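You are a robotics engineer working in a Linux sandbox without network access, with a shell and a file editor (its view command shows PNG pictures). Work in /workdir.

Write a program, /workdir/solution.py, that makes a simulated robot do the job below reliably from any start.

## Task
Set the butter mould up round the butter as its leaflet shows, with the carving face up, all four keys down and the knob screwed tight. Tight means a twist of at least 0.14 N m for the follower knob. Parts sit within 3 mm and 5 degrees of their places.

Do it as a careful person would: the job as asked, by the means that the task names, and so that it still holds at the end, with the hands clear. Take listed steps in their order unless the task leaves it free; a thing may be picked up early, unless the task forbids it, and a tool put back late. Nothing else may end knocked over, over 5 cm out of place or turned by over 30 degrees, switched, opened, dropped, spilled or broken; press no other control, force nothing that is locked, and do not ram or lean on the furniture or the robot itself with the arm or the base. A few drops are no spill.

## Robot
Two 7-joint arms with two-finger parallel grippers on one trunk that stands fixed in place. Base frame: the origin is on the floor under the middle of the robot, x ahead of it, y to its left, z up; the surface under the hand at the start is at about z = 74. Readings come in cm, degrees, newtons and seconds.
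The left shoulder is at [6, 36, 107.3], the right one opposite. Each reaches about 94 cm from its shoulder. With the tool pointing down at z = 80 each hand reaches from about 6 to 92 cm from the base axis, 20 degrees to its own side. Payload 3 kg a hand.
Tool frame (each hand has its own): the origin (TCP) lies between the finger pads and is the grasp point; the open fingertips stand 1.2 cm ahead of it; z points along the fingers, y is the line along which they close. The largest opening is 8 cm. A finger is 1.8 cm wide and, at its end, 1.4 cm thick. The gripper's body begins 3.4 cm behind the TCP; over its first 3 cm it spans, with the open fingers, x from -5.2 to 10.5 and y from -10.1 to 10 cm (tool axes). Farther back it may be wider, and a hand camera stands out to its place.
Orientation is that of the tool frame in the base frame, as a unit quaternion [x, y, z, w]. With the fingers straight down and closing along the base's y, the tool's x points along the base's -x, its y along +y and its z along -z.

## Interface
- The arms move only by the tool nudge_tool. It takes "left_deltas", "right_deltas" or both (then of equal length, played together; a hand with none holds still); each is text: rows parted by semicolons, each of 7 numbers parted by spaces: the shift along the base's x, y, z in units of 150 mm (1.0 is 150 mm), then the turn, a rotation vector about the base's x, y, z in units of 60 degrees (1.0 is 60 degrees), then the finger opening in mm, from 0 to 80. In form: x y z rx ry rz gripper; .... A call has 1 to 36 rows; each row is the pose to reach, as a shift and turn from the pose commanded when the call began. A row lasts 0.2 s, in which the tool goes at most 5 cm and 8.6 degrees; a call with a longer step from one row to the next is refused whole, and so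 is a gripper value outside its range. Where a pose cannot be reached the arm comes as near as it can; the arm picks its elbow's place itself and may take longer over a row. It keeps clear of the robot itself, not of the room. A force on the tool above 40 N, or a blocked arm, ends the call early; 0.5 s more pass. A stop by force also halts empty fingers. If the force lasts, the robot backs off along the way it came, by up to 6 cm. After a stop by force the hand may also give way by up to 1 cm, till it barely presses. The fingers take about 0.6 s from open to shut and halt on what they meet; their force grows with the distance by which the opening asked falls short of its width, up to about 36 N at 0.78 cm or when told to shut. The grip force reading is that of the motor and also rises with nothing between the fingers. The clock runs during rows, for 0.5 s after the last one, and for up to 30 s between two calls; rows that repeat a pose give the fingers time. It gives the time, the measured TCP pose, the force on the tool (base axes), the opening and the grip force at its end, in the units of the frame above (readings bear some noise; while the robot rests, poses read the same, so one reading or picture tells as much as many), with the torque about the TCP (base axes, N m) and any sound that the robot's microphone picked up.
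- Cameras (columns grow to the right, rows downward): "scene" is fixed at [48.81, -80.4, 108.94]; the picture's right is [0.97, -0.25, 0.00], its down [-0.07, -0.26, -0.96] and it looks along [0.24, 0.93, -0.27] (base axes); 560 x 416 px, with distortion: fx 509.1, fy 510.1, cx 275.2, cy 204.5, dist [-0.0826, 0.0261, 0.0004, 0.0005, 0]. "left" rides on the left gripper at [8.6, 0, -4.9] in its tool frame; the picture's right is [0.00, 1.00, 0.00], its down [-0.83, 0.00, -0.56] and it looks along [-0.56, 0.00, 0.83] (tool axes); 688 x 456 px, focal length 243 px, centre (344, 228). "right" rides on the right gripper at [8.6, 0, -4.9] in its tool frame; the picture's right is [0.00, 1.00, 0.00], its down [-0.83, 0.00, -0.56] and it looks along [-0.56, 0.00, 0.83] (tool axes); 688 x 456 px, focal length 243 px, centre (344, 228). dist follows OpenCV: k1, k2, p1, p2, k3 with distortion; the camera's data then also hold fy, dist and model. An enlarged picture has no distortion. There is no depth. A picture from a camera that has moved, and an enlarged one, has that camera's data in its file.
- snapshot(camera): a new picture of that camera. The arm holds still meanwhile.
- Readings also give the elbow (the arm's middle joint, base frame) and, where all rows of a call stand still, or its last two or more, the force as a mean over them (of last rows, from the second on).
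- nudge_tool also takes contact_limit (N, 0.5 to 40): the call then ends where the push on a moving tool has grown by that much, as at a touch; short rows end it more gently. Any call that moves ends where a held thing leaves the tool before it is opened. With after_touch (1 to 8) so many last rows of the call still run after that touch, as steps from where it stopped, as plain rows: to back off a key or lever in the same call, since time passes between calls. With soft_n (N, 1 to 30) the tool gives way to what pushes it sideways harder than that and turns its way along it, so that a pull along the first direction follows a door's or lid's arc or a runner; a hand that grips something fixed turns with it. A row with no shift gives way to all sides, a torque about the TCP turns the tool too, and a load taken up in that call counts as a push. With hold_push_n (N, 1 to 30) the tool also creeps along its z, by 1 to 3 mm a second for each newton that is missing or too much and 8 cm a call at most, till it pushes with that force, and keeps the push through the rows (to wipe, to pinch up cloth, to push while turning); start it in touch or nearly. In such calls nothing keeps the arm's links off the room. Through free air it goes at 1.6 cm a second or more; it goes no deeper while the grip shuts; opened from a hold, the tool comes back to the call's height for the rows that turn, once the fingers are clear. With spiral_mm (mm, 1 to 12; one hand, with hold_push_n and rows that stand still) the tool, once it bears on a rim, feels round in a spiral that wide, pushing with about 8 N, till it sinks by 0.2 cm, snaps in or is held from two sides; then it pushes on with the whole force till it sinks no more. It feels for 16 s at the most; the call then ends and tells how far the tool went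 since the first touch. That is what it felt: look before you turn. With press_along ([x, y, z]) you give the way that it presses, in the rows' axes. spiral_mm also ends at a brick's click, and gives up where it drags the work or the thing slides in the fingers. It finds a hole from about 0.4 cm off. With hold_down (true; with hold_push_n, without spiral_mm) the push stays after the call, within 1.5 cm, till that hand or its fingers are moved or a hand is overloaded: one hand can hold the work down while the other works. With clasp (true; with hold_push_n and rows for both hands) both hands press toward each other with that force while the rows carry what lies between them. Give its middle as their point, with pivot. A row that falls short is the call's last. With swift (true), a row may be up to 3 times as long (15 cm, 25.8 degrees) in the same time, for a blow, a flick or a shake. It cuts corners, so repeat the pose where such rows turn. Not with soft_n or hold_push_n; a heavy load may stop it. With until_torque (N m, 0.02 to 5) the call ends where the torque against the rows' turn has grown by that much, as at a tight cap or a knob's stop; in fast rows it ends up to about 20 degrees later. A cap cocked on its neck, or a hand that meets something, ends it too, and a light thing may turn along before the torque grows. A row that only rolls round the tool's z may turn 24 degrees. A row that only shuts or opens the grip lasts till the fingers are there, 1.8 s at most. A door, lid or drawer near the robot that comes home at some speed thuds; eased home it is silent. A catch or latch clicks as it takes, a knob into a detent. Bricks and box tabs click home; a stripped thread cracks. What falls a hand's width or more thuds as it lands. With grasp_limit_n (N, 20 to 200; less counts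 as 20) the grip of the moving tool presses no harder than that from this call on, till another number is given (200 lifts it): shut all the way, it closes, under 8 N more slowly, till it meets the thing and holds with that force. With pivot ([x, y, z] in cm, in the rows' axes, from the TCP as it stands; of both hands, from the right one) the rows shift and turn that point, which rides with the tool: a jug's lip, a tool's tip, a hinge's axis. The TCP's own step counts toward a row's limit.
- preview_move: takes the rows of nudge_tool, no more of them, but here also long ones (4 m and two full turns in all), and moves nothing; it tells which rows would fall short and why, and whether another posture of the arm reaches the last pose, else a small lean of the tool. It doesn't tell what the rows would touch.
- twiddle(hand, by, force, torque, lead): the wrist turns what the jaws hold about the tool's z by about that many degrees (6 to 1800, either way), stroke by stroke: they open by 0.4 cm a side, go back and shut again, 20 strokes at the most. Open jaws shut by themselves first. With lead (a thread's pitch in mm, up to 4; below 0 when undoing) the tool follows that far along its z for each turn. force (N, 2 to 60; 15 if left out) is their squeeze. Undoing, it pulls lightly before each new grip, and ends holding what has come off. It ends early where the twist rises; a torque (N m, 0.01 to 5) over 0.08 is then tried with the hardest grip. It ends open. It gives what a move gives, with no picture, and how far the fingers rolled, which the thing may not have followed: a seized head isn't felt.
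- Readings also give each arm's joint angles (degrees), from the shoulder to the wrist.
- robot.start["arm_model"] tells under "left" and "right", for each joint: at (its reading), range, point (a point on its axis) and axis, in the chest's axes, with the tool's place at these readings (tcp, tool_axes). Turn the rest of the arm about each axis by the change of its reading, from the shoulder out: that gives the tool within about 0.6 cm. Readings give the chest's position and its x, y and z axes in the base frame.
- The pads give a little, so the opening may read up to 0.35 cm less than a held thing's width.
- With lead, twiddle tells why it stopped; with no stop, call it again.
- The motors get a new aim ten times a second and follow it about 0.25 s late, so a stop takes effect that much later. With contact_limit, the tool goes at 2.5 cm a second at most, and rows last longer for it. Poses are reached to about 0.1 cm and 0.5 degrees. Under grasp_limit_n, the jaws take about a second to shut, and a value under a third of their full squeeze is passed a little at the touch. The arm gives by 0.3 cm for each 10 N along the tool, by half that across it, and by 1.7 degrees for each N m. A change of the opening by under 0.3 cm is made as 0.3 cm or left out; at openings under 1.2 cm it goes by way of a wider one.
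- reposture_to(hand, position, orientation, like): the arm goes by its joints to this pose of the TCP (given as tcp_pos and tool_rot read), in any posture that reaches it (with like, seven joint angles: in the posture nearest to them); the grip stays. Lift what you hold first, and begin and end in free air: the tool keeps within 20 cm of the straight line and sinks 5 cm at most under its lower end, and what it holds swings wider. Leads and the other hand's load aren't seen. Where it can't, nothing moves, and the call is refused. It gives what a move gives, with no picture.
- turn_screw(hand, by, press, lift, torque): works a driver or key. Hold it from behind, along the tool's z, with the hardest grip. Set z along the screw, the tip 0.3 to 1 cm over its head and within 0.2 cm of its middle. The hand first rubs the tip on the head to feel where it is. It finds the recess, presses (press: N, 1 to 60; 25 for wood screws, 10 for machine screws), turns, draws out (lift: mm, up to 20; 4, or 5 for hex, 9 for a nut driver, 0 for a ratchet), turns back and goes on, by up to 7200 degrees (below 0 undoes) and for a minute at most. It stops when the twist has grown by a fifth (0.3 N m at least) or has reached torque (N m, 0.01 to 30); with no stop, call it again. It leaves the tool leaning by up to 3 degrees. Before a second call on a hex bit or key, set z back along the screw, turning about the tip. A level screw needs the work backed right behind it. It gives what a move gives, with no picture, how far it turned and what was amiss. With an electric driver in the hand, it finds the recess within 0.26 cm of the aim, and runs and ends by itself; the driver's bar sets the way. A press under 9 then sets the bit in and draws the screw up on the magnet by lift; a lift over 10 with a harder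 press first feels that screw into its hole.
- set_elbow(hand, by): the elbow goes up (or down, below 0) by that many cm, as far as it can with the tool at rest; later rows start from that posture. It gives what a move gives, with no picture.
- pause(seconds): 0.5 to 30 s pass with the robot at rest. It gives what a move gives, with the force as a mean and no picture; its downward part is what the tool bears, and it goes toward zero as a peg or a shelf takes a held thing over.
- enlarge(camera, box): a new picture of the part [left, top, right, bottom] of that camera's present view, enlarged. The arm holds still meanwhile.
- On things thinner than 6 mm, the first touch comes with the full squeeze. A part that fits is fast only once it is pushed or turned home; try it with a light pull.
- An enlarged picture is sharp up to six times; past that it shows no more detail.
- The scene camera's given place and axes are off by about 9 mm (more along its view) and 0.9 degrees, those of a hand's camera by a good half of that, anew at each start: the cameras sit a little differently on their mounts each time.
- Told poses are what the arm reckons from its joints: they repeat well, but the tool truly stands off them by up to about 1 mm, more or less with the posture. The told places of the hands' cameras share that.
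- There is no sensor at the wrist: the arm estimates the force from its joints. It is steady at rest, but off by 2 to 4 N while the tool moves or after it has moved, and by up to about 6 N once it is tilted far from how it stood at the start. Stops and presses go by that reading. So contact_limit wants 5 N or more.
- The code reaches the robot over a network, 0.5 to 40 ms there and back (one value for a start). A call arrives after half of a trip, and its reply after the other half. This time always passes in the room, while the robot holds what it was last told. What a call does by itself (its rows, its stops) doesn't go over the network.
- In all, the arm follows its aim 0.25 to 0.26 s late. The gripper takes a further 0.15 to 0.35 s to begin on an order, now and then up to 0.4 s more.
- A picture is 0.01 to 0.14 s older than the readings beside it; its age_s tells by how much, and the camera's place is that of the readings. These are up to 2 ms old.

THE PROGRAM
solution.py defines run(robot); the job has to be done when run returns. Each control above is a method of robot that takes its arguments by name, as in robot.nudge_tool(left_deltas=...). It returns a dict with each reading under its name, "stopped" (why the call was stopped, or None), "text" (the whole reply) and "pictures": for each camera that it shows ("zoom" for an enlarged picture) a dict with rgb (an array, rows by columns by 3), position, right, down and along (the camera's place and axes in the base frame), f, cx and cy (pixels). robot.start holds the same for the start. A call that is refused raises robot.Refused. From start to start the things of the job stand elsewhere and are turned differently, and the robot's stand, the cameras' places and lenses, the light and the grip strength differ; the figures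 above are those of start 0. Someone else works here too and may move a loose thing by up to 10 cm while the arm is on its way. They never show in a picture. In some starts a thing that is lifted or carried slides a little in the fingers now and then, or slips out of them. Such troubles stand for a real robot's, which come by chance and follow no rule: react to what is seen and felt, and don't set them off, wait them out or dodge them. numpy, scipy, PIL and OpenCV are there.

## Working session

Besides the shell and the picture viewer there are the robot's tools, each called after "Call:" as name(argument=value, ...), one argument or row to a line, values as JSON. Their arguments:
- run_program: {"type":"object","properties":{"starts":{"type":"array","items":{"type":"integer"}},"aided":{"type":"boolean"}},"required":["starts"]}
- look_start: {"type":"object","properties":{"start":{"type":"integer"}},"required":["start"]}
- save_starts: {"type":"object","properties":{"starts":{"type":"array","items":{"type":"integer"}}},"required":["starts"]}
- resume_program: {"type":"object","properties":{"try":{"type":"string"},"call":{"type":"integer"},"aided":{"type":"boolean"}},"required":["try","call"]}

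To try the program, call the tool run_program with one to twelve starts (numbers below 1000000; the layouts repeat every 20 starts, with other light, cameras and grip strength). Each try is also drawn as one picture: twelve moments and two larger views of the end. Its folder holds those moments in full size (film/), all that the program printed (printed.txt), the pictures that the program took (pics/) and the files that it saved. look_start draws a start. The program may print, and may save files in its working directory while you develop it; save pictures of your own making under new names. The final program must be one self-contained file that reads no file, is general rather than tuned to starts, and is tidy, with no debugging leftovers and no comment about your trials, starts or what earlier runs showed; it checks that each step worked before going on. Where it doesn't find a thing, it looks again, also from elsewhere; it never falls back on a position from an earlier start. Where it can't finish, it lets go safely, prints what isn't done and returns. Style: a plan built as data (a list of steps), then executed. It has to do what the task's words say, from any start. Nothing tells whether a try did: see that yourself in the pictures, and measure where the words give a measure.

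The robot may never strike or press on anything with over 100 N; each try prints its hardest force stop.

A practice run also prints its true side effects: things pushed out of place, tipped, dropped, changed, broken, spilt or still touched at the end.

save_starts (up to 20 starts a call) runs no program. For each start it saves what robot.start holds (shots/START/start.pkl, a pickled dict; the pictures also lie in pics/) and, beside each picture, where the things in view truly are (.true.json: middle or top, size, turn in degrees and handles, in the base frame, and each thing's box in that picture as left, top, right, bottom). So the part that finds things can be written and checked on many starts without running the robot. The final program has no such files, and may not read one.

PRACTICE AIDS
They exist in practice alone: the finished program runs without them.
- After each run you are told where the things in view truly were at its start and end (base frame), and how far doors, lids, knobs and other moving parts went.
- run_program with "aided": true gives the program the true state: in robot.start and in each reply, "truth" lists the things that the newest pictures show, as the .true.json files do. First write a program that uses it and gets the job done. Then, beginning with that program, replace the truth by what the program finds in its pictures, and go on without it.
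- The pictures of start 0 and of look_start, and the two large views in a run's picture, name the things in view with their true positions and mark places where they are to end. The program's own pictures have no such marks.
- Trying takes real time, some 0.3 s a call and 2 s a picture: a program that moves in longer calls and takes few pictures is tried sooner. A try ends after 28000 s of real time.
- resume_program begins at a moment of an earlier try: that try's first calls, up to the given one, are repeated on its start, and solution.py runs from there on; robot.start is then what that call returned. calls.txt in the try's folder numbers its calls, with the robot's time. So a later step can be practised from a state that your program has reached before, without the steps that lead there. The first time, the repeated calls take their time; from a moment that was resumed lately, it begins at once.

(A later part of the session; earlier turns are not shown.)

```bash
cd /workdir; cat src/c_vision.py; cat src/h_run.py
```

```text
# ---------------------------------------------------------------- seeing

COARSE, FINE = (0.8, 0.5, 0.25, 0.1, 0.05), (0.3, 0.15, 0.08, 0.05)
SURE, PLAINLY_THERE = 0.68, 0.82
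GAMMA = 2.2


class Mount:
    """How a hand's camera truly sits, as a correction to its told pose (in the camera's axes)."""

    def __init__(self):
        self.error, self.known = np.zeros(6), False


class View:
    """One picture of a hand's camera; the blockers are the robot's own parts that may be in it."""

    def __init__(self, picture, mount, blockers):
        axes = Rotation.from_matrix(np.array([picture[k] for k in ("right", "down", "along")]).T).as_matrix()
        self.told = pose(picture["position"], axes)
        self.f, self.middle = picture["f"], np.array([picture["cx"], picture["cy"]]) - 0.5
        self.rgb = np.asarray(picture["rgb"])[..., :3]
        self.smooth = cv2.GaussianBlur(self.rgb.astype(np.float32), (0, 0), 0.8)
        self.mount, self.blockers = mount, blockers
        self.error = np.zeros(6)

    @property
    def T(self):
        return self.told @ moved(np.eye(4), self.mount.error + self.error)

    @property
    def eye(self):
        return self.T[:3, 3]

    def project(self, points):
        q = apply(inv(self.T), points)
        return q[..., :2] / np.maximum(q[..., 2:], 0.1) * self.f + self.middle

    def shows(self, points, others=(), margin=4):
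        """Which points are in the picture and behind neither the fingers nor the other things."""
        pixels = self.project(points)
        seen = np.all((pixels > margin) & (pixels < np.array(self.rgb.shape[1::-1]) - 1 - margin), axis=1)
        for blockers, grown in ((bodies(others), 0.0), (self.blockers, 0.15)):
            for shape, T in blockers:
                seen[seen] = ~shape.hides(apply(inv(T), self.eye), apply(inv(T), points[seen]), grown)
        return seen

    def edge_points(self, thing, others=()):
        index = thing.shape.outline(apply(inv(thing.T), self.eye))
        return index[self.shows(apply(thing.T, thing.shape.points[index]), [t for t in others if t is not thing])]

    def mean_hue(self, name, points):
        """Not a number where too few of the points show."""
        u, v = self.project(points[self.shows(points)]).round().astype(int).T
        return hue_of(self.smooth[v, u], name).mean() if len(u) > 3 else np.nan

    def across(self, points, tangents):
        """Pixels of edge points, and the unit normals of their edges in the picture."""
        pixels = self.project(points)
        along = unit(self.project(points + 0.01 * tangents) - pixels)
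        return pixels, along[..., ::-1] * [-1, 1]

    def edge_strength(self, pixels, normals, reach):
        """Offsets along the normals, how much of an edge lies at each (0 to 1), and how steeply the light changes there."""
        offsets = np.arange(-reach - 1, reach + 1.01, 0.5)
        line = pixels[:, None] + offsets[:, None] * normals[:, None]
        colours = 0
        for aside in (-2.0, 0.0, 2.0):
            at = (line + aside * (normals[:, ::-1] * [1, -1])[:, None]).astype(np.float32)
            colours = colours + cv2.remap(self.smooth, at[..., 0], at[..., 1], cv2.INTER_LINEAR,
                                          borderMode=cv2.BORDER_REPLICATE) / 3
        level = cv2.blur(colours, (13, 1))[:, 1:-1] + 12
        strength = np.linalg.norm(contrast((colours[:, 2:] - colours[:, :-2]) / level), axis=-1)
        return offsets[1:-1], strength, strength * level.mean(-1) * (colours[:, 1:-1].mean(-1) + 1) ** (GAMMA - 1)


def contrast(change):
    """Relative changes of red, green and blue as one of brightness and two of hue, which count more."""
    return change @ np.array([[0.4, 2.0, 0.0], [0.4, -2.0, -1.0], [0.2, 0.0, 1.0]], np.float32)


def match_edges(view, thing, index, tolerance):
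    """For each edge point the likeliest edge of the picture: its pixel, normal and weight."""
    points = apply(thing.T, thing.shape.points[index])
    pixels, normals = view.across(points, thing.shape.tangents[index] @ thing.T[:3, :3].T)
    scale = view.f / np.linalg.norm(points - view.eye, axis=1)
    sigma = np.maximum(tolerance * scale, 1.2)
    offsets, strength, steepness = view.edge_strength(pixels, normals, min(40, np.ceil(2.5 * sigma.max())))
    before, here, after = strength[:, :-2], strength[:, 1:-1], strength[:, 2:]
    merit = (here >= before) * (here > after) * here ** 2 / (here ** 2 + 0.05 ** 2) * here ** 0.25
    merit = merit * np.exp(-0.5 * (offsets[1:-1] / sigma[:, None]) ** 2)
    k = (np.arange(len(index)), merit.argmax(1))
    a, b, c = [np.log(steepness[k[0], k[1] + i] + 1e-9) for i in range(3)]
    offset = offsets[1:-1][k[1]] + np.clip(0.25 * (a - c) / np.minimum(a - 2 * b + c, -1e-9), -1, 1)
    weight = here[k] ** 2 / (here[k] ** 2 + 0.04 ** 2) * (merit[k] > 0.01)
    return pixels + offset[:, None] * normals, normals, weight * thing.shape.weights[index], sigma


class Prior:
    """What is known of a thing's pose before a fit: the spread of one of its points and of its turn, in the given axes."""

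    def __init__(self, T, shift, turn, axes=np.eye(3), pivot=None):
        self.T = T
        lever = np.zeros((3, 3)) if pivot is None else np.radians(np.cross(np.eye(3), pivot - T[:3, 3])).T
        frame = np.block([[axes.T, axes.T @ lever], [np.zeros((3, 3)), axes.T]])
        self.information = frame.T @ np.diag(np.r_[np.broadcast_to(shift, 3), np.broadcast_to(turn, 3)] ** -2.0) @ frame


def on_table(thing, spread, slack=1.0):
    """The prior of a thing that lies flat on the table; the slack allows for a camera that is not calibrated."""
    return Prior(flat(*thing.p[:2], TABLE, yaw_of(thing.T)), (spread, spread, 0.08 * slack), (0.15 * slack, 0.15 * slack, 8 * spread))


def loosely_at(thing, shift, turn):
    """The prior of a part; the knob is round, so that no picture tells how it is turned about its axis."""
    return Prior(thing.T, shift, (turn, turn, 0.01 if thing.kind == "knob" else turn), thing.T[:3, :3])


def seated(rider, carrier):
    seat = carrier.T @ rider.seat
    return Prior(seat, *PLAY[rider.kind], seat[:3, :3])


def fit(views, priors, others=(), tolerances=FINE, calibrate=False):
    """Moves the things (the keys of priors, with their riders) until their edges lie on those of the pictures.

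    With several views each may shift by the arm's error; with calibrate the cameras' mounts are fitted too.
    Once those are known, the riders may move within their play.
    Returns for each thing and rider how many of its visible edge points were found, and their number.
    """
    carriers = {t: carrier for carrier in priors for t in [carrier] + carrier.riders}
    scene = list(carriers) + [t for t in others if t not in carriers]
    spreads = {v: np.repeat([0.04, 0.06], 3) for v in views if len(views) > 1}
    spreads.update({v.mount: np.repeat([0.5, 0.6], 3) for v in views if calibrate})
    for stage, tolerance in enumerate(tolerances):
        playing = [t for t in carriers if t not in priors and views[0].mount.known and tolerance <= 0.5]
        if stage % 2 == 0:
            visible = {(v, t): v.edge_points(t, scene) for v in views for t in carriers}
        for _ in range(2):
            matches = [(v, t, i) + match_edges(v, t, i, tolerance) for (v, t), i in visible.items() if len(i)]
            for _ in range(3):
                support = fit_step(matches, carriers, {t: seated(t, carriers[t]) for t in playing} | priors, spreads)
    return support


def fit_step(matches, carriers, priors, spreads):
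    slot = {x: slice(6 * i, 6 * i + 6) for i, x in enumerate(list(priors) + list(spreads))}
    H, g = np.zeros((6 * len(slot),) * 2), np.zeros(6 * len(slot))
    support = {t: np.zeros(2) for t in carriers}
    for view, thing, index, pixels, normals, weight, sigma in matches:
        T = view.T
        points = apply(thing.T, thing.shape.points[index])
        q = apply(inv(T), points)
        miss = np.sum((pixels - view.project(points)) * normals, 1)
        pull = np.c_[normals, -np.sum(normals * q[:, :2], 1) / q[:, 2]] * view.f / q[:, 2:]
        push = pull @ T[:3, :3].T
        J = np.zeros((len(index), len(g)))
        for x in (thing, carriers[thing]):
            if x in slot:
                J[:, slot[x]] = np.c_[push, np.radians(np.cross(points - x.p, push))]
        for x in (view, view.mount):
            if x in slot:
                J[:, slot[x]] = -np.c_[pull, np.radians(np.cross(q, pull))]
        w = weight / (1 + (miss / (0.6 * sigma)) ** 2) ** 2 / np.maximum(sigma, 1.5) ** 2
        H += J.T @ (J * w[:, None])
        g += J.T @ (w * miss)
        support[thing] += np.sum(weight * (np.abs(miss) < 0.9 * sigma)), thing.shape.weights[index].sum()
    for thing, prior in priors.items():
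        H[slot[thing], slot[thing]] += prior.information
        g[slot[thing]] += prior.information @ step_between(thing.T, prior.T)
    for x, spread in spreads.items():
        H[slot[x], slot[x]] += np.diag(spread ** -2.0)
        g[slot[x]] -= x.error / spread ** 2
    step = np.linalg.solve(H, g)
    for thing in priors:
        thing.move_to(moved(thing.T, step[slot[thing]]))
    for x in spreads:
        x.error = x.error + step[slot[x]]
    return support


def share_found(*supports):
    """The share of the visible edges that were found; too few of them count against it.

    Of several things the worst are left out, up to a third of the edges, since they may be off their places.
    """
    supports = np.array(sorted(supports, key=lambda support: support[0] / max(support[1], 1e-6)))
    hits, count = supports[np.cumsum(supports[:, 1]) >= supports[:, 1].sum() / 3].sum(0)
    return hits / max(count, 20.0)


def hue_of(rgb, name):
    r, g, b = np.moveaxis(np.log(rgb + 4), -1, 0)
    blue = np.clip(b - r, -0.3, 0.2)
    return {"red": r - g - 0.6 * (g - b), "yellow": g - b - 1.6 * np.maximum(r - g, 0), "blue": blue,
            "dark": -g, "dark brown": -g - 2 * blue, "white": np.minimum(r, b)}[name]


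def onto_level(points, eye, z):
    """Where the rays from the eye through the points meet the level z."""
    return eye + (points - eye) * ((z - eye[2]) / np.minimum(points[..., 2:] - eye[2], -0.1))


def patch_probes(kind, T, eye):
    """Points that the eye sees within the thing's coloured patch, and points just around it."""
    patch = apply(T, KINDS[kind].patch)
    ring = onto_level(patch, eye, patch[:, 2].mean())
    ring = ring[ConvexHull(ring[:, :2], qhull_options="QJ").vertices]
    ring = np.vstack([ring, ring[:1]])
    run = np.r_[0, np.cumsum(np.linalg.norm(np.diff(ring, axis=0), axis=1))]
    ring = np.array([np.interp(np.linspace(0, run[-1], 16, endpoint=False), run, c) for c in ring.T]).T
    outward = unit(np.cross(np.roll(ring, -1, 0) - np.roll(ring, 1, 0), Z))
    return ring + (ring.mean(0) - ring) * np.tile([0.3, 0.6], 8)[:, None], ring + 0.8 * outward


def hue_merit(picture, kind, T):
    """From -1 to 1: how well the hue of a thing that lies so stands out from what is around it.

    A side and the back of the plate are coloured like the table; they only must not be blue.
    """
    inside, around = patch_probes(kind, T, picture.eye)
    if kind == "side" or kind == "plate" and tilt_of(T) > 60:
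        return np.clip(-picture.mean_hue("blue", inside) / 0.3, -1, 0.85)
    hue = KINDS[kind].hue
    return np.clip((picture.mean_hue(hue, inside) - picture.mean_hue(hue, around)) / KINDS[kind].contrast, -1, 1)


class Overhead:
    """A view redrawn as a map of a part of the table, in which a shape can be slid about."""

    CELL, STRIDE, MARGIN, DIRECTIONS = 0.2, 0.4, 16.0, 12

    def __init__(self, view, middle, reach, known):
        self.view, self.eye, self.middle = view, view.eye, np.r_[middle[:2], TABLE]
        self.shifts = [np.arange(-r, r + 0.01, self.STRIDE) for r in reach]
        self.half = np.add(reach, self.MARGIN)
        xs, ys = [np.arange(-half, half, self.CELL) for half in self.half]
        grid = self.middle + xs[:, None, None] * X + ys[None, :, None] * Y
        pixels = view.project(grid).astype(np.float32)
        detail = max(0.8, 0.4 * self.CELL * view.f / size(self.middle - self.eye))
        picture = cv2.GaussianBlur(view.rgb.astype(np.float32), (0, 0), detail)
        self.rgb = cv2.remap(picture, pixels[..., 0], pixels[..., 1], cv2.INTER_LINEAR, borderMode=cv2.BORDER_REPLICATE)
        coarse = grid[::3, ::3]
        seen = view.shows(coarse.reshape(-1, 3)).reshape(coarse.shape[:2])
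        self.seen = seen.repeat(3, 0).repeat(3, 1)[:len(xs), :len(ys)]
        level = cv2.blur(self.rgb, (5, 5)) + 12
        dx, dy = [contrast(np.gradient(self.rgb, axis=k) / level) for k in (0, 1)]
        angles = np.arange(self.DIRECTIONS) * np.pi / self.DIRECTIONS
        change = np.array([np.linalg.norm(dx * float(np.cos(a)) + dy * float(np.sin(a)), axis=-1) for a in angles])
        change = np.maximum(change - 1.5 * np.roll(change, self.DIRECTIONS // 2, 0), 0)
        edges = np.array([cv2.blur(cv2.dilate(c / (c + 0.05), np.ones((3, 3))), (3, 3)) for c in change])
        self.edges = np.where(self.seen & ~self.explained(known), edges, 0.2).astype(np.float32)
        self.hues = {}

    def cells(self, points, k, shifts):
        """The map's rows (k = 0) or columns in which the points show, for each of their shifts along that axis."""
        scale = (TABLE - self.eye[2]) / np.minimum(points[:, 2:] - self.eye[2], -0.1)
        at = self.eye[k] + (points[:, k:k + 1] + shifts - self.eye[k]) * scale - self.middle[k] + self.half[k]
        return np.clip(at / self.CELL + 0.5, 0, self.seen.shape[k] - 1).astype(int)

    def directions(self, points, tangents):
        along = onto_level(points + 0.01 * tangents, self.eye, 0) - onto_level(points, self.eye, 0)
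        return np.round(np.arctan2(along[:, 0], -along[:, 1]) * self.DIRECTIONS / np.pi).astype(int) % self.DIRECTIONS

    def explained(self, known):
        """For each direction, the cells that hold an edge of a known thing."""
        taken = np.zeros((self.DIRECTIONS,) + self.seen.shape, bool)
        for thing in known + [Thing("rack", t.T, SLOT_RIMS) for t in known if t.kind == "rack"]:
            index = self.view.edge_points(thing, known)
            points = apply(thing.T, thing.shape.points[index])
            direction = self.directions(points, thing.shape.tangents[index] @ thing.T[:3, :3].T)
            taken[direction, self.cells(points, 0, 0)[:, 0], self.cells(points, 1, 0)[:, 0]] = True
        return maximum_filter(taken, (3, 5, 5), mode=("wrap", "nearest", "nearest"))

    def gather(self, maps, which, points):
        """The mean of the maps at the points, for every shift of the points."""
        rows, columns = [self.cells(points, k, self.shifts[k]) for k in (0, 1)]
        return sum(maps[w][a][:, b] for w, a, b in zip(which, rows, columns)) / len(points)

    def mean_hue(self, name, points):
        if name not in self.hues:
            hue = hue_of(self.rgb, name)
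            self.hues[name] = np.where(self.seen, hue, np.median(hue))
        return self.gather(self.hues, [name] * len(points), points)

    def candidates(self, model, any_way_up):
        """Yields a score and a pose for the best places of a thing like the model, as if it lay on the table."""
        shape, rests, heights = KINDS[model.kind].shape, KINDS[model.kind].rests, (0,)
        if model.riders:
            shape, rests = model.shape_with_riders(), [(rot(Z, yaw_of(model.T) - 45), 90)]
        elif any_way_up:
            rests, heights = [rest for rest in ANY_WAY_UP if abs(rest[0][2, 0]) * shape.half[0] < 5.0], (1, 7)
        for (rest, headings), height in itertools.product(rests, heights):
            poses, best, which = [], -np.inf, 0
            for yaw in np.arange(0, headings, np.clip(45 / shape.radius, 3, 15)):
                R = rot(Z, yaw) @ rest
                T = resting(shape, R, self.middle + height * Z)
                index = shape.outline(apply(inv(T), self.eye))
                low = apply(T, shape.points[index])[:, 2] < TABLE + height + 10
                share = np.cumsum(shape.weights[index] * np.where(low, 1, 0.01))
                index = index[np.searchsorted(share, np.linspace(0, share[-1], 70, endpoint=False))]
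                points = apply(T, shape.points[index])
                score = self.gather(self.edges, self.directions(points, shape.tangents[index] @ R.T), points)
                score += 0.25 * hue_merit(self, model.kind, T)
                best, which = np.maximum(score, best), np.where(score > best, len(poses), which)
                poses.append(T)
            for i, j in np.argwhere(best == maximum_filter(best, 5)):
                T = shifted(poses[which[i, j]], (self.shifts[0][i], self.shifts[1][j], 0))
                centre = apply(T, shape.centre)
                yield best[i, j] - 0.02 * any_way_up * centre[2], shifted(T, onto_level(centre, self.eye, centre[2] - height) - centre)


def raised_onto(thing, eye, others):
    """The pose of a thing on the table, moved toward the eye until it lies on whatever stands there."""
    shifts = np.arange(10, -0.1, -0.2)[:, None] * (eye - thing.centre) / (eye[2] - thing.centre[2])
    feet = np.r_[thing.centre[:2], TABLE - 0.01] + shifts
    inside = np.any([feet[:, 2] < TABLE] + [t.shape.distance(apply(inv(t.T), feet)) < 0 for t in others], axis=0)
    return shifted(thing.T, shifts[inside.argmax()])


def settle(views, thing, others, pooled=np.mean):
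    """Fits a roughly placed thing; returns how sure it is that it lies there (about 0 to 1)."""
    doubt = 0.0 if views[0].mount.known else 1.8
    prior = on_table(thing, 1.5, 1 + 5 * doubt) if thing.kind in FITTINGS else Prior(thing.T, (1.5, 1.5, 0.8), (8, 8, 15))
    share = share_found(*fit(views, {thing: prior}, others, COARSE).values())
    merits = [merit for merit in (hue_merit(v, thing.kind, thing.T) for v in views) if np.isfinite(merit)]
    hue = 1.0 if thing.riders else pooled(merits or 0.0)
    others, inner = [t for t in others if t is not thing], apply(thing.T, thing.shape.inner)
    clash = np.any([inner[:, 2] < TABLE - doubt] + [t.shape.distance(apply(inv(t.T), inner)) < 0 for t in others], axis=0)
    height = lowest(bodies([thing])) - TABLE
    unreal = max(0.0, clearance(bodies([thing]), bodies(others), height) - 1.0 - doubt, -height - 0.5 - doubt)
    only_drawn = any(t.shape.distance(apply(inv(t.T), thing.centre)) < 1.5 for t in others if t.kind == "leaflet")
    return 0.75 * share + 0.25 * hue - 0.5 * max(0.0, clash.mean() - 0.3) - 0.1 * unreal - 0.4 * only_drawn


def refine(views, thing, others):
    """Like settle, for close views, in one of which the hue has to stand out.

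    Where the fit stays poor it begins again from a little aside, or with the thing turned over.
    """
    toward_eye, length = unit(views[0].eye - thing.centre), np.eye(3)[np.argmax(thing.shape.half)]
    changes = [(0 * X, np.eye(3))] + [(s * 0.8 * d, np.eye(3)) for d in (X, Y, toward_eye, 2 * toward_eye) for s in (-1, 1)]
    if thing.kind not in FITTINGS:
        changes += [(0 * X, rot(length, roll) @ rot(X, flip)) for roll in (0, 90, 30, -30, 60, -60) for flip in (0, 180)][1:]
    sureness, best = -np.inf, thing.T
    for _ in range(2):
        start = best
        for aside, turn in changes:
            if sureness < PLAINLY_THERE:
                thing.move_to(shifted(start, aside) @ pose(thing.shape.centre, turn) @ pose(-thing.shape.centre))
                sureness, best = max((sureness, best), (settle(views, thing, others, np.max), thing.T), key=lambda result: result[0])
    thing.move_to(best)
    return sureness


def spread_out(poses, shape, most=14):
    """Yields the poses, but only so many of them at any one spot."""
    taken = np.zeros((0, 2))
    for T in poses:
        spot = apply(T, shape.centre)[:2]
        if np.sum(np.linalg.norm(taken - spot, axis=1) < 2.5) < most:
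            taken = np.vstack([taken, spot])
            yield T


def search(view, model, middle, reach, others, any_way_up):
    """The likeliest things like the model within reach (along x and y) of the middle, each with how sure it is."""
    found = sorted(Overhead(view, middle, reach, others).candidates(model, any_way_up), key=lambda candidate: -candidate[0])
    results, twins = [], [t for t in others if t.kind == model.kind]
    poses = spread_out([T for _, T in found], model.shape)
    for T in itertools.islice(poses, 4 if model.riders else 40 if any_way_up else 8):
        thing = model.copy_at(T)
        if model.kind not in FITTINGS:
            thing.T = raised_onto(thing, view.eye, others)
        sureness = settle([view], thing, others)
        if all(size(thing.centre - t.centre) > 1 for t in twins):
            results.append((sureness, thing))
    return sorted(results, key=lambda result: -result[0])


PLAN = [("survey",), ("bring_sole_near",),
        ("fit_part", "end", 0), ("fit_part", "end", 1),
        ("fit_part", "plate", 0),
        ("fit_part", "butter", 0),
        ("hang_on_tenons", "side", 0), ("slide_home", "side", 0),
        ("hang_on_tenons", "side", 1), ("slide_home", "side", 1),
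        ("fit_part", "key", 0), ("fit_part", "key", 1), ("fit_part", "key", 2), ("fit_part", "key", 3),
        ("fit_part", "follower", 0),
        ("fit_part", "knob", 0),
        ("check_mould",)]
ATTEMPTS = 7


def words_for(step):
    return " ".join(str(word) for word in step).replace("_", " ")


def run(robot):
    """Always does the first step of the plan that is not done, so that a step that came undone is taken up again."""
    job, attempts, troubled = Job(robot), collections.Counter(), False
    while (left := [step for step in PLAN if step not in job.done]) and attempts[left[0]] < ATTEMPTS:
        step = left[0]
        try:
            if troubled:
                job.recover()
                troubled = False
            else:
                attempts[step] += 1
                getattr(job, step[0])(*step[1:])
                job.done.add(step)
        except (Trouble, robot.Refused) as trouble:
            print(f"{words_for(step)}: {trouble}")
            attempts[step] += troubled
            troubled = True
    job.stand_clear()
    print("Not done: " + "; ".join(map(words_for, left)) if left else "The mould is set up.")
```

```bash
cd /workdir; cat dev/hooks.py | head -80; grep -n "INJECT" runs/084_start316/log.txt; awk '/INJECT drop key/{f=1} f' runs/084_start316/log.txt | cut -c1-170 | head -120
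```

```text
# ======== dev hooks
import pickle, time, functools, traceback, copy
np.set_printoptions(precision=2,suppress=True,linewidth=200)
KIND={'mould sole':'sole','mould end':'end','mould side':'side','mould key':'key','carved print plate':'plate','butter block':'butter','mould follower':'follower','follower knob':'knob','mould rack':'rack','mould parts board':'board','mould leaflet':'leaflet'}
_f=open('log.txt','w'); _p=open('log.pkl','wb'); G={'job':None,'n':0,'depth':0,'calls':0,'truth':None,'view':None}
def log(*a): print(' '*G['depth'],*a,file=_f,flush=True)
def fmt(a):
    if isinstance(a,Thing): return '%s@%s/%.0f/t%.0f'%(a.kind,a.centre,yaw_of(a.T),tilt_of(a.T))
    if isinstance(a,Hand): return a.name
    if isinstance(a,Grasp): return 'G(p%s z%s y%s w%.1f r%d o%s)'%(a.T[:3,3],a.T[:3,2],a.T[:3,1],a.width,a.roll,a.opening)
    if isinstance(a,View): return 'v%d'%a.n
    if isinstance(a,(float,np.floating)): return '%.2f'%a
    if isinstance(a,np.ndarray): return str(a[:3,3] if a.shape==(4,4) else a)
    if isinstance(a,(list,tuple)): return '['+','.join(map(fmt,a[:3]))+']'
    if isinstance(a,(str,int,bool,np.bool_)) or a is None: return str(a)
    return '.'
def trace(cls,name,pre=False,post=None):
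    f=getattr(cls,name)
    @functools.wraps(f)
    def g(self,*a,**k):
        if pre: log('>',name,*map(fmt,a),'call',G['calls'],'t',G['job'].hands[0].readings['t']); G['depth']+=1
        t0=time.process_time()
        try: r=f(self,*a,**k)
        except Trouble as e:
            if not getattr(e,'seen',0): log('!!',name,e); e.seen=1
            raise
        finally: G['depth']-=pre
        dt=time.process_time()-t0
        if post: log(name,post(self,a,r),'(%.0fs)'%dt if dt>3 else '')
        return r
    setattr(cls,name,g)
def vs_truth(t):
    c=[np.array(x['centre']) for x in (G['truth'] or []) if KIND.get(x['name'])==t.kind]
    return 'true%+s'%(min(c,key=lambda q:size(q-t.centre))-t.centre) if c else ''
_fit=fit
def fit(views,priors,others=(),*a,**k):
    before={t:t.T for t in priors}; r=_fit(views,priors,others,*a,**k); G['support']=r; G['step']={t:step_between(before[t],t.T) for t in priors}; return r
def sup(): return ' '.join('%s %.0f/%.0f'%(t.kind[:3],*s) for t,s in G['support'].items() if s[1]>0)
def flush_view():
    if G['view']:
        d=G['view']; d['after']=[(t.kind,t.T) for t in G['job'].things]; pickle.dump(d,_p); _p.flush(); G['view']=None
_view=Hand.view
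def view(self,other,points=None):
    flush_view(); aim=self.aim; v=_view(self,other,points); G['aimerr']=step_between(aim,self.aim); v.n=G['n']; G['n']+=1
    G['view']=dict(tag=v.n,hand=self.name,told=v.told,f=v.f,middle=v.middle,rgb=cv2.imencode('.png',v.rgb)[1],tool=self.tool,gap=self.gap,otool=other.tool,ogap=other.gap,mount=self.mount.error.copy(),before=[(t.kind,t.T) for t in G['job'].things],truth=G['truth'],held=self.held and G['job'].things.index(self.held))
    return v
Hand.view=view
_take=Hand.take_in
def take_in(self,reply):
    if not reply: return _take(self,reply)
    flush_view(); r=_take(self,reply); n=self.name
    extra=[l.replace('the force on the tool changed by as much as was asked','touch').split('; the commanded')[0][:200] for l in r['text'].split('\n') if not l.startswith(('left_','right_','t:','chest','left joints','right joints','stops so far','fingers rolled','strokes'))]
    extra=[e for e in extra if not e.startswith('stops')]
    if extra or G.get('verbose'): log('   *',n,self.tool[:3,3],'F',r[n+'_ft_force'],'gap',self.gap,r[n+'_grip_force'],extra)
    return r
Hand.take_in=take_in
class Spy:
    def __init__(s,r): s.r=r; s.start=r.start; s.Refused=r.Refused
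    def __getattr__(s,name):
        def call(**k):
            G['calls']+=1; G['last']=name; r=getattr(s.r,name)(**k)
            if r.get('truth'): G['truth']=r['truth']
            return r
        return call
_init=Job.__init__
def init(self,robot): G['job']=self; _init(self,robot)
Job.__init__=init
for n in("hang_on_tenons","slide_home","fit_part","survey","bring_sole_near","relocate","draw_nearer","drag","pass_on","put_down","screw_down","recover","inspect","stand_clear"):
    if hasattr(Job,n): trace(Job,n,True)
trace(Job,'best_in',post=lambda s,a,r:'%s %.2f %s'%(a[1].kind,r[0],fmt(r[1])))
trace(Job,'calibrate',post=lambda s,a,r:'%s %s %s'%(a[0].name,a[0].mount.error,sup()))
trace(Job,'confirm',post=lambda s,a,r:'%s %s %s step%s %s %s'%(fmt(a[0]),r,fmt(a[1]),list(G['step'].values())[0],sup(),vs_truth(a[1])))
trace(Job,'measure_hold',post=lambda s,a,r:'%s tcp%s lean%s %s %s'%(fmt(a[1]),inv(a[0].hold)[:3,3],inv(a[0].hold)[:3,2],sup(),vs_truth(a[0].held)))
_bring=Job.target
def target(s,k,n): G['target']=_bring(s,k,n); return G['target']
Job.target=target
def off(s,part):
    t=G['target']; return step_between(t.place,turned_like(inv(t.base.T)@part.T,t.place))
trace(Job,'measure',post=lambda s,a,r:'off%s F%s ae%s'%(off(s,a[0].held),a[0].force,G['aimerr'][:3]))
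119:  INJECT drop butter
254:  INJECT drop key [72.89 -7.49 74.15]
  INJECT drop key [72.89 -7.49 74.15]
  grip left 4.00 gap 4.06 N 0.0
  !! fit_part injected key
 > recover call 398 t 745.3
  grip left 5.16 gap 5.15 N 0.0
  > relocate key@[72.55 -7.51 76.8 ]/-82/t8 [0.47,[72.91 -7.12 73.73],[v97,v98]] call 406 t 762.2
   best_in key 0.57 key@[ 69.99 -13.15  74.96]/-119/t80 (4s)
   best_in key 0.76 key@[71.23 -7.65 75.81]/-81/t56 (47s)
   best_in key 0.56 key@[64.81 -8.15 77.8 ]/108/t83 (7s)
   best_in key 0.57 key@[ 65.88 -13.19  83.41]/104/t5 (4s)
   best_in key 0.76 key@[71.35 -7.54 75.59]/-82/t56 (45s)
   best_in key 0.51 key@[64.    0.24 77.84]/164/t87 (4s)
   best_in key 0.91 key@[85.2   7.54 76.73]/-15/t41 (46s)
   best_in key 0.45 key@[68.77 51.99 74.33]/135/t85 (7s)
   best_in key 0.59 key@[76.27 56.38 76.64]/40/t3 (5s)
   best_in key 0.70 key@[66.88 61.89 75.35]/32/t70 (42s)
  examine [v101,v102] key@[71.27 -7.59 75.71]/-82/t56 key 64/187  (262s)
  > inspect call 453 t 1013.7
   examine [v119,v120] sole@[59.57 -6.24 75.38]/98/t0 sol 204/277 end 149/210 end 172/228 pla 5/6 but 78/86 sid 240/283 sid 217/285 key 61/74 key 65/77 key 80/86  
   misfit [v119,v120] 0.11 [ 0.06  0.02  0.02 -0.07 -0.61  0.41] end 148/210  
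   misfit [v119,v120] 0.06 [ 0.04  0.03  0.01 -0.16 -0.35  0.14] end 175/228  
   misfit [v119,v120] 0.18 [ 0.04  0.17 -0.07  0.16 -0.2   0.11] sid 199/241  
   misfit [v119,v120] 0.10 [-0.02 -0.04 -0.08  0.16 -0.16  0.09] sid 189/243  
   misfit [v119,v120] 0.10 [-0.12  0.06 -0.02 -0.35  1.2   0.39] key 74/86  
   misfit [v119,v120] 0.08 [ 0.01  0.03 -0.08  0.03  0.03 -0.06] key 64/75  
   misfit [v119,v120] 0.15 [ 0.06  0.14 -0.03  0.21 -0.16 -0.8 ] key 77/86  
 > fit_part key 3 call 458 t 1034.3
  > relocate key@[71.27 -7.59 75.71]/-82/t56 [0.68,[73.57 -7.25 74.14],[v121,v122]] call 462 t 1044.4
   best_in key 0.65 key@[63.69  1.68 82.86]/99/t5 (4s)
   best_in key 0.80 key@[71.24 -7.63 75.79]/-81/t56 (44s)
   best_in key 0.65 key@[64.83 -6.33 77.86]/51/t79 (6s)
   best_in key 0.59 key@[ 61.63 -12.43  84.13]/-170/t7 (4s)
   best_in key 0.78 key@[71.28 -7.6  75.75]/-82/t56 (40s)
   best_in key 0.58 key@[62.8   2.95 76.76]/79/t91 (4s)
   best_in key 0.67 key@[71.27 -7.58 75.69]/-81/t56 (44s)
   best_in key 0.59 key@[72.11 56.99 75.44]/-165/t77 (6s)
   best_in key 0.71 key@[70.73 56.24 76.9 ]/84/t11 (4s)
   best_in key 0.78 key@[89.24 62.04 75.81]/16/t65 (44s)
      * left [79.78 56.97 89.1 ] F [-1.6, -0.7, 1.1] gap 8.0 0.0 ['stopped in row 14 (left hand): the force on the tool passed its limit at 40 N (the readings are from af
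   !! relocate the left hand stopped in row 14 (left hand): the force on the tool passed its limit at 40 N (the readings are from after the stop); the commanded pose is n
 > recover call 505 t 1281.8
  grip left 8.00 gap 8.00 N 0.1
     * left [79.55 56.88 90.69] F [-4.5, -3.6, -0.3] gap 8.0 0.0 ['stopped in row 6 (left hand): touch']
  > inspect call 508 t 1286.8
   examine [v141,v142] sole@[59.57 -6.21 75.38]/98/t0 sol 217/281 end 152/210 end 174/226 pla 5/6 but 77/86 sid 246/282 sid 225/285 key 56/74 key 68/78 key 80/86  
   misfit [v141,v142] 0.10 [ 0.02  0.02  0.05  0.04 -0.35  0.36] end 152/210  
   misfit [v141,v142] 0.05 [ 0.04 -0.02  0.05 -0.27 -0.34  0.23] end 180/229  
   misfit [v141,v142] 0.15 [-0.    0.14 -0.05  0.01  0.22  0.02] sid 234/269  
   misfit [v141,v142] 0.08 [ 0.03 -0.05 -0.04  0.16 -0.61  0.09] sid 216/273  
   misfit [v141,v142] 0.09 [ 0.1   0.07 -0.    0.08 -1.06  0.15] key 60/74  
   misfit [v141,v142] 0.05 [ 0.02  0.01 -0.05  0.09  0.05 -0.03] key 66/75  
   misfit [v141,v142] 0.12 [ 0.1   0.11 -0.01  0.27 -0.45 -0.61] key 78/86  
 > fit_part key 3 call 512 t 1292.7
     * left [79.85 60.45 88.14] F [-1.2, 0.1, 0.5] gap 8.0 0.0 ['stopped in row 10 (left hand): the force on the tool passed its limit at 53 N (the readings are from afte
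  !! examine the left hand stopped in row 10 (left hand): the force on the tool passed its limit at 53 N (the readings are from after the stop); the commanded pose is now
 > recover call 516 t 1305.0
  grip left 8.00 gap 8.00 N 0.0
  > inspect call 520 t 1311.1
   examine [v144,v145] sole@[59.54 -6.21 75.38]/98/t0 sol 223/281 end 160/209 end 174/229 pla 4/6 but 79/86 sid 245/281 sid 227/286 key 62/74 key 68/77 key 77/86  
   misfit [v144,v145] 0.07 [ 0.01  0.03  0.05  0.08 -0.19  0.45] end 158/210  
   misfit [v144,v145] 0.07 [ 0.02 -0.02  0.06 -0.21 -0.07  0.4 ] end 173/228  
   misfit [v144,v145] 0.15 [-0.02  0.15 -0.03  0.05  0.22  0.07] sid 245/279  
   misfit [v144,v145] 0.07 [ 0.05 -0.05 -0.02  0.23 -0.7   0.08] sid 224/285  
   misfit [v144,v145] 0.08 [ 0.08  0.07  0.03  0.02 -1.    0.28] key 62/74  
   misfit [v144,v145] 0.02 [-0.01  0.01 -0.01 -0.08  0.37  0.11] key 70/76  
   misfit [v144,v145] 0.09 [ 0.05  0.09  0.04  0.52 -0.22 -0.66] key 78/86  
 > fit_part key 3 call 524 t 1317.0
     * left [81.09 59.49 88.49] F [-2.3, -0.9, 1.1] gap 8.0 0.1 ['stopped in row 7 (left hand): the force on the tool passed its limit at 40 N (the readings are from afte
  !! examine the left hand stopped in row 7 (left hand): the force on the tool passed its limit at 40 N (the readings are from after the stop); the commanded pose is now 
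 > recover call 528 t 1327.9
  grip left 8.00 gap 8.00 N 0.0
  > inspect call 531 t 1333.0
   examine [v147,v148] sole@[59.56 -6.21 75.38]/98/t0 sol 221/280 end 163/209 end 172/228 pla 4/6 but 76/86 sid 244/280 sid 235/285 key 57/74 key 70/76 key 78/86  
   misfit [v147,v148] 0.06 [ 0.01  0.02  0.05  0.07 -0.15  0.47] end 164/211  
   misfit [v147,v148] 0.07 [ 0.03 -0.02  0.05 -0.24 -0.23  0.32] end 173/229  
   misfit [v147,v148] 0.16 [ 0.05  0.15 -0.06  0.06 -0.3   0.05] sid 206/240  
   misfit [v147,v148] 0.09 [-0.02 -0.06 -0.07  0.07 -0.16  0.09] sid 207/247  
   misfit [v147,v148] 0.07 [ 0.08  0.02 -0.04 -0.14 -0.64 -0.38] key 56/74  
   misfit [v147,v148] 0.04 [-0.02  0.   -0.04 -0.13  0.41  0.13] key 68/76  
   misfit [v147,v148] 0.13 [ 0.09  0.14 -0.01  0.54 -0.5  -0.73] key 77/86  
 > fit_part key 3 call 535 t 1339.0
     * left [80.94 59.46 88.5 ] F [-3.3, 1.0, -0.9] gap 8.0 0.1 ['stopped in row 7 (left hand): the force on the tool passed its limit at 40 N (the readings are from afte
  !! examine the left hand stopped in row 7 (left hand): the force on the tool passed its limit at 40 N (the readings are from after the stop); the commanded pose is now 
 > recover call 539 t 1350.6
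  grip left 8.00 gap 8.00 N 0.0
  > inspect call 542 t 1356.6
   examine [v150,v151] sole@[59.56 -6.2  75.38]/98/t0 sol 223/281 end 164/209 end 173/229 pla 5/6 but 81/86 sid 241/275 sid 231/285 key 59/74 key 70/77 key 79/86  
   misfit [v150,v151] 0.07 [ 0.04  0.    0.07 -0.02 -0.45  0.4 ] end 162/213  
   misfit [v150,v151] 0.07 [ 0.03 -0.02  0.06 -0.16 -0.11  0.3 ] end 176/230  
   misfit [v150,v151] 0.16 [ 0.01  0.15 -0.05  0.01  0.2   0.02] sid 229/264  
   misfit [v150,v151] 0.08 [ 0.01 -0.06 -0.05  0.13 -0.33  0.1 ] sid 223/272  
   misfit [v150,v151] 0.09 [ 0.05  0.04 -0.05 -0.01  0.3   0.32] key 56/74  
   misfit [v150,v151] 0.03 [-0.01 -0.   -0.02 -0.06  0.49  0.06] key 69/77  
   misfit [v150,v151] 0.09 [ 0.05  0.09  0.04  0.52 -0.1  -0.68] key 79/86  
 > fit_part key 3 call 546 t 1362.5
     * left [79.71 60.65 88.48] F [-2.9, -0.6, -0.1] gap 8.0 0.0 ['stopped in row 10 (left hand): the force on the tool passed its limit at 55 N (the readings are from af
  !! examine the left hand stopped in row 10 (left hand): the force on the tool passed its limit at 55 N (the readings are from after the stop); the commanded pose is now
 > recover call 550 t 1375.6
     * left [79.79 60.83 88.55] F [-1.4, -0.6, 0.1] gap 8.0 0.1 ['stopped in row 1 (left hand): the force on the tool passed its limit at 40 N (the readings are from afte
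  grip left 8.00 gap 8.00 N 0.1
  > inspect call 553 t 1381.3
   examine [v153,v154] sole@[59.53 -6.24 75.39]/98/t0 sol 217/281 end 158/209 end 174/229 pla 5/6 but 79/86 sid 249/278 sid 232/286 key 60/74 key 69/78 key 79/86  
   misfit [v153,v154] 0.09 [-0.01  0.01  0.05 -0.07 -0.09  0.43] end 154/210  
   misfit [v153,v154] 0.07 [ 0.01 -0.03  0.07 -0.29 -0.    0.43] end 178/229  
   misfit [v153,v154] 0.16 [-0.    0.16 -0.04 -0.03  0.14  0.02] sid 244/274  
   misfit [v153,v154] 0.07 [ 0.02 -0.05 -0.04  0.08 -0.45  0.13] sid 232/285  
   misfit [v153,v154] 0.09 [ 0.03  0.08 -0.01 -0.12 -0.06  0.28] key 60/74  
   misfit [v153,v154] 0.03 [-0.01  0.01  0.01 -0.13  0.41  0.08] key 67/76  
   misfit [v153,v154] 0.09 [ 0.02  0.09  0.04  0.3   0.06 -0.88] key 80/86  
 > fit_part key 3 call 557 t 1388.0
     * left [81.04 59.48 88.5 ] F [-1.7, -1.9, -0.6] gap 8.0 0.1 ['stopped in row 7 (left hand): the force on the tool passed its limit at 40 N (the readings are from aft
  !! examine the left hand stopped in row 7 (left hand): the force on the tool passed its limit at 40 N (the readings are from after the stop); the commanded pose is now 
 > stand_clear call 561 t 1399.7
  grip left 8.00 gap 8.00 N 0.1
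 end, calls 564 cpu 801
```

```bash
cd /workdir; cat v/i316.py; cat dev/vt.py; cat src/d_arm.py
```

```text
exec(open('/workdir/dev/vt.py').read())
V=load_run('084_start316',list(range(99,141))); th=V[121].before; key=[t for t in th if t.kind=='key' and t.p[2]<76][0]; T0=key.T; ot=[t for t in th if t is not key]
print([ (t.kind,t.p.round(1)) for t in th if t.kind=='leaflet'])
for ns in ((99,100),(101,102),(121,122),(125,126)):
    key.T=T0; vs=[V[n] for n in ns]; s=settle(vs,key,ot,np.max)
    print(ns,'%.2f'%s,[fit([v],{key:Prior(key.T,1e-3,1e-3)},ot,(0.05,))[key].round() for v in vs],[round(float(hue_merit(v,'key',key.T)),2) for v in vs])
    for v in vs:
        i,a=patch_probes('key',key.T,v.eye); u=v.project(i).round().astype(int); w=v.project(a).round().astype(int)
        print('   in',v.smooth[u[:,1],u[:,0]].mean(0).round(),'around',np.sort(hue_of(v.smooth[w[:,1],w[:,0]],'dark brown')-v.mean_hue('dark brown',i)).round(1))
key.T=T0; mont([draw(V[n],[key] if n!=121 else [],others=ot,gain=1.3) for n in (101,102,121,140)],'/workdir/v/a.png',2)
import sys,pickle,time,glob
sys.path.insert(0,'/workdir')
for f in sorted(glob.glob('/workdir/src/[a-g]_*.py')): exec(compile(open(f).read(),f,'exec'))
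from mont import mont
np.set_printoptions(precision=3,suppress=True,linewidth=170)
KIND={'mould sole':'sole','mould end':'end','mould side':'side','mould key':'key','carved print plate':'plate','butter block':'butter','mould follower':'follower','follower knob':'knob','mould rack':'rack','mould parts board':'board','mould leaflet':'leaflet'}
TR=pickle.load(open('/workdir/truths.pkl','rb'))
def true_things(lst):
    out=[]
    for t in lst:
        if t['name'] in KIND:
            c=t['centre']; out.append(Thing(KIND[t['name']],flat(c[0],c[1],c[2]-t['size'][2]/2,t['yaw'])))
            out[-1].tilt=t['tilt']
    return out
def draw(v,things,scale=1,others=(),gain=1.0):
    im=cv2.resize(np.clip(255*(v.rgb[...,::-1]/255.)**(1/gain),0,255).astype(np.uint8),None,fx=scale,fy=scale,interpolation=cv2.INTER_CUBIC)
    for t in things:
        i=v.edge_points(t,list(things)+list(others))
        for p in v.project(apply(t.T,t.shape.points[i])):
            q=(p+0.5)*scale-0.5
            cv2.circle(im,(int(q[0]*16),int(q[1]*16)),14,(0,255,0),-1,cv2.LINE_AA,4)
    return im
def load_views(path,mounts):
    out=[]
    for l in pickle.load(open(path,'rb')):
        h=l['cam']
        if h=='scene': continue
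        v=View(l['pic'],mounts[h],fingers(pose(*l['poses'][h]),l['gaps'][h])); v.tag=l['tag']; v.hand=h; v.log=l; out.append(v)
    return out

def start_views(s):
    d=pickle.load(open(f'/workdir/shots/{s}/start.pkl','rb'))
    return [View(d['pictures'][h],Mount(),fingers(pose(d[h+'_tcp_pos'],Rotation.from_quat(d[h+'_tool_rot']).as_matrix()),8)) for h in('left','right')]

def load_log(path,mounts=None):
    mounts=mounts or {'left':Mount(),'right':Mount()}
    out=[]
    for l in pickle.load(open(path,'rb')):
        T=l['told']; pic=dict(right=T[:3,0],down=T[:3,1],along=T[:3,2],position=T[:3,3],f=l['f'],cx=l['middle'][0]+0.5,cy=l['middle'][1]+0.5,rgb=l['rgb'])
        v=View(pic,mounts[l['hand']],fingers(l['tool'],l['gap'])+[(PALM,backed(l['tool'],0.3))]+gripper(l['otool'],l['ogap'])); v.tag=l['tag']; v.hand=l['hand']; v.log=l; out.append(v)
    return out

def load_run(run,which=None):
    """views of a dev run: v.before / v.after are lists of Things"""
    path=glob.glob('/workdir/runs/%s*/log.pkl'%run)[0]; out={}
    with open(path,'rb') as f:
        while True:
            try: l=pickle.load(f)
            except EOFError: break
            if which is not None and l['tag'] not in which: continue
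            T=l['told']; m=Mount(); m.error=l['mount']; m.known=bool(np.any(m.error))
            pic=dict(right=T[:3,0],down=T[:3,1],along=T[:3,2],position=T[:3,3],f=l['f'],cx=l['middle'][0]+0.5,cy=l['middle'][1]+0.5,rgb=cv2.imdecode(l['rgb'],1))
            v=View(pic,m,fingers(l['tool'],l['gap'])+[(PALM,backed(l['tool'],0.3))]+gripper(l['otool'],l['ogap'])); v.log=l; v.n=l['tag']
            v.before=[Thing(k,T) for k,T in l['before']]; v.after=[Thing(k,T) for k,T in l['after']]; out[l['tag']]=v
    return out

class Fake:
    def __init__(s,n=0): s.start=pickle.load(open(f'/workdir/shots/{n}/start.pkl','rb'))
def job_from(things,n=0):
    j=Job(Fake(n)); j.things=things; return j


# ---------------------------------------------------------------- the arms

DOWN = np.diag([-1.0, 1.0, -1.0])
LENS = pose((8.6, 0, -4.9), rot(Y, -34.22) @ rot(Z, 90))
UPPER_ARM, FOREARM, FOREARM_DROOP, WRIST_BACK, WRIST_ASIDE = 32.66, 39.28, 12.1, 20.7, 8.8
LEAST_JAW_STEP, SOFT_GRIP_N, WEAK_JAWS_N, STRONG_JAWS_N = 0.31, 3.0, 23.3, 39.5
ROW_UNITS = np.repeat([15.0, 60.0], 3)


class Trouble(Exception):
    """Something did not go as planned."""


def square_to(v, axis):
    return unit(v - (v @ axis) * axis)


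def lean_and_yaw(T):
    """The tool's orientation as a yaw of the downward tool and then a lean (a rotation vector)."""
    lean = unit(np.cross(-Z, T[:3, 2])) * np.degrees(np.arccos(np.clip(-T[2, 2], -1, 1)))
    return lean, yaw_of(rot(lean, -1.0) @ T[:3, :3] @ DOWN)


def tool_at(p, yaw=0.0, lean=(0, 0, 0)):
    return pose(p, rot(lean, 1.0) @ rot(Z, yaw) @ DOWN)


def backed(T, by):
    return shifted(T, -by * T[:3, 2])


class Hand:
    def __init__(self, robot, name, readings):
        self.robot, self.name, self.readings = robot, name, readings
        self.side = 1 if name == "left" else -1
        chest = pose(readings["chest position"], np.transpose(readings["chest axes"]))
        self.shoulder = apply(chest, readings["arm_model"][name]["point"][0])
        self.parking = tool_at((52, 44 * self.side, TABLE + 32))
        self.reading_error = np.zeros(6)
        self.aim, self.opening = self.tool, min(self.gap, 8.0)
        self.mount = Mount()
        self.held, self.hold, self.width, self.jams = None, None, 0.0, 0

    @property
    def tool(self):
        R = Rotation.from_quat(self.readings[self.name + "_tool_rot"]).as_matrix()
        return moved(pose(self.readings[self.name + "_tcp_pos"], R), self.reading_error)

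    @property
    def gap(self):
        return self.readings[self.name + "_finger_gap"]

    @property
    def force(self):
        return np.array(self.readings[self.name + "_ft_force"])

    @property
    def grip_force(self):
        return self.readings[self.name + "_grip_force"]

    @property
    def has_lost_hold(self):
        return self.gap < max(self.width - 0.9, self.width / 2) or self.grip_force < 1.0

    @property
    def is_parked(self):
        return size(step_between(self.aim, self.parking)) < 2

    def bodies(self, T):
        return gripper(T, self.opening) + ([(self.held.shape, T @ self.hold)] if self.held else [])

    def posture(self, T):
        """With the elbow up: the wrist's distance from the shoulder, and the angles of the last three joints."""
        z = T[:3, 2]
        flange = T[:3, 3] - WRIST_BACK * z - self.shoulder
        back = square_to(-flange, z)
        for _ in range(3):
            wrist = flange + WRIST_ASIDE * back
            stretch = size(wrist)
            dip = np.arccos(min(1.0, (FOREARM ** 2 + stretch ** 2 - UPPER_ARM ** 2) / (2 * FOREARM * stretch)))
            dip += np.radians(FOREARM_DROOP)
            forearm = np.cos(dip) * wrist / stretch - np.sin(dip) * square_to(Z, wrist / stretch)
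            back = square_to(-forearm, z)
        twist = self.side * np.degrees(np.arctan2(back @ T[:3, 1], back @ T[:3, 0]))
        roll, bend = np.degrees(np.arccos(np.clip([square_to(z, forearm) @ square_to(-Z, forearm), forearm @ z], -1, 1)))
        return stretch, roll, bend, (twist + 225) % 360 - 225

    def reaches(self, T, spare=0.0):
        stretch, roll, bend, twist = self.posture(T)
        return 30 < stretch < 71.2 - spare and roll < min(70 + bend / 2, 3 * bend) and 15 < bend < 150 and -188 < twist < 98

    def take_in(self, reply):
        self.readings.update(reply)
        if self.held:
            self.held.move_to(self.tool @ self.hold)
        return reply

    def follow(self, poses, **options):
        """Goes through the poses, one a row; returns why it was stopped, or None."""
        while poses:
            count = 1
            while count < min(len(poses), 36) and size(step_between(self.aim, poses[count])[3:]) < 170:
                count += 1
            rows = [np.r_[step_between(self.aim, T) / ROW_UNITS, 10 * self.opening] for T in poses[:count]]
            text = "; ".join(" ".join(f"{v:.5f}" for v in row) for row in rows)
            stopped = self.take_in(self.robot.nudge_tool(**{self.name + "_deltas": text}, **options))["stopped"]
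            self.aim = self.tool if stopped else poses[count - 1]
            if stopped:
                return stopped
            poses = poses[count:]
        return None

    def route(self, stations, pace):
        return [T for A, B in zip((self.aim,) + stations, stations) for T in self.way(A, B, pace)]

    def way(self, A, B, pace=4.0):
        """Poses from A to B along a straight line, turning the way that the last joint allows."""
        (lean_a, yaw_a), (lean_b, yaw_b) = lean_and_yaw(A), lean_and_yaw(B)
        twist = self.side * (self.posture(B)[3] - self.posture(A)[3])
        turn = yaw_b - yaw_a + 360 * round((twist - yaw_b + yaw_a) / 360)
        count = int(max(size(B[:3, 3] - A[:3, 3]) / pace, (abs(turn) + size(lean_b - lean_a)) / min(8.0, 5 * pace))) + 1
        return [tool_at(A[:3, 3] + u * (B[:3, 3] - A[:3, 3]), yaw_a + u * turn, lean_a + u * (lean_b - lean_a))
                for u in np.arange(1, count + 1) / count]

    def feel(self, *stations, limit=8.0, pace=0.5):
        """Goes slowly by way of the stations and stops at a touch; returns whether it was stopped."""
        return self.follow(self.route(stations, pace), contact_limit=limit) is not None

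    def reach_in(self, *stations):
        """Feels its way to the last station, trying once more after a touch; returns whether it got there."""
        if self.feel(*stations):
            self.feel(stations[-1])
        return size((self.tool - stations[-1])[:3, 3]) < 0.3

    def go(self, *stations, pace=4.0):
        """Goes through free air by way of the stations."""
        for _ in range(3):
            stopped = self.follow(self.route(stations, pace))
            if stopped:
                raise Trouble(f"the {self.name} hand {stopped}")
            if is_near(self.tool, stations[-1], 0.2, 1.0):
                return
            self.aim, stations = self.tool, stations[-1:]
        raise Trouble(f"the {self.name} hand did not get where it was sent")

    def unwind(self):
        """Goes to the parking place by the joints, in a posture like that of the start."""
        self.take_in(self.robot.reposture_to(hand=self.name, position=self.parking[:3, 3].tolist(),
                                             orientation=Rotation.from_matrix(self.parking[:3, :3]).as_quat().tolist(),
                                             like=self.robot.start[self.name + "_joint angles"]))
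        self.aim = self.tool

    def grip(self, opening, **options):
        self.opening = float(np.clip(opening, 0, 8))
        self.follow([self.aim], **options)

    def open_if_empty(self):
        if not self.held:
            self.opening = 8.0

    def squeeze(self, opening, last_step=LEAST_JAW_STEP):
        """Opens, and shuts to that opening by a last step of that size; returns grip forces read in turn."""
        at = self.aim
        self.grip(opening + max(1.0, last_step), grasp_limit_n=20)
        for self.opening, T in ((opening + last_step, backed(at, 0.2)), (opening, at)):
            self.follow([T])
            time.sleep(0.8)
        forces = []
        while len(forces) < 4 and min(forces, default=np.inf) > SOFT_GRIP_N - 0.7:
            self.take_in(self.robot.pause(seconds=0.5))
            forces.append(self.grip_force)
        return forces

    def grip_gently(self, width, strength):
        """Shuts on something soft again and again, each time further, until it holds.

        Jaws that are stopped short of the opening asked may answer with most of their force. Middling ones go on by
        a hair at a time once they touch. Weak ones hold only with a deep squeeze, and strong ones do the least harm
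        when they shut seldom and in one slow sweep, so both begin deep.
        """
        if strength < WEAK_JAWS_N:
            depth, last_step, tries, enough = 0.22, LEAST_JAW_STEP, 10, SOFT_GRIP_N
        elif strength < STRONG_JAWS_N:
            depth, last_step, tries, enough = -0.06, LEAST_JAW_STEP, 120, min(SOFT_GRIP_N, 0.12 * strength)
        else:
            depth, last_step, tries, enough = 0.24, 1.5, 12, SOFT_GRIP_N
            self.squeeze(width + 0.08)
        for _ in range(tries):
            forces = self.squeeze(width - depth, last_step)
            if len(forces) == 4 and np.mean(forces) > enough and np.ptp(forces) < 2.5 and depth > 0.03:
                return
            if strength < WEAK_JAWS_N:
                depth = (depth + 0.52) / 2
            elif strength < STRONG_JAWS_N:
                depth = min(0.52, depth + (0.003 if forces[-1] > 0.7 else 0.02))
            else:
                depth = min(0.7, depth + (0.02 if forces[-1] > 1.5 else 0.12))
        raise Trouble("the fingers get no hold")

    def window(self, points):
        """The part of the camera's picture that holds the points; None where that is nearly all of it."""
        wide = self.robot.start["pictures"][self.name]
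        q = apply(inv(self.tool @ LENS), points)
        pixels = q[:, :2] / np.maximum(q[:, 2:], 0.1) * wide["f"] + [wide["cx"], wide["cy"]]
        frame = np.array(np.shape(wide["rgb"])[1::-1])
        low, high = np.clip(pixels.min(0) - 20, 0, frame), np.clip(pixels.max(0) + 20, 0, frame)
        share = max(0.25, ((high - low) / frame).max())
        corner = np.clip((low + high - share * frame) / 2, 0, (1 - share) * frame)
        return [int(v) for v in np.r_[corner, corner + share * frame]] if share < 0.8 else None

    def view(self, other, points=None):
        """A picture of this hand's camera, enlarged round the points if any are given.

        From then on the tool's pose is reckoned as the camera's is, so that it agrees with what is seen.
        """
        window = points is not None and self.window(points)
        if window:
            picture = self.robot.enlarge(camera=self.name, box=window)["pictures"]["zoom"]
        else:
            picture = self.robot.snapshot(camera=self.name)["pictures"][self.name]
        own = fingers(self.tool, self.gap) + [(PALM, backed(self.tool, 0.3))]
        view = View(picture, self.mount, own + gripper(other.tool, other.gap))
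        self.aim = view.told @ inv(LENS)
        self.reading_error += step_between(self.tool, self.aim)
        self.take_in({})
        return view


def viewpoint(target, distance, heading, slant=22.0):
    """The tool pose whose camera sees the target clear of the fingers, its line of sight slanting toward the heading."""
    R = rot(Z, heading) @ rot(Y, -slant) @ rot(Z, 90) @ rot(X, 180)
    return pose(target - distance * R[:, 2], R @ rot(X, -12)) @ inv(LENS)
```

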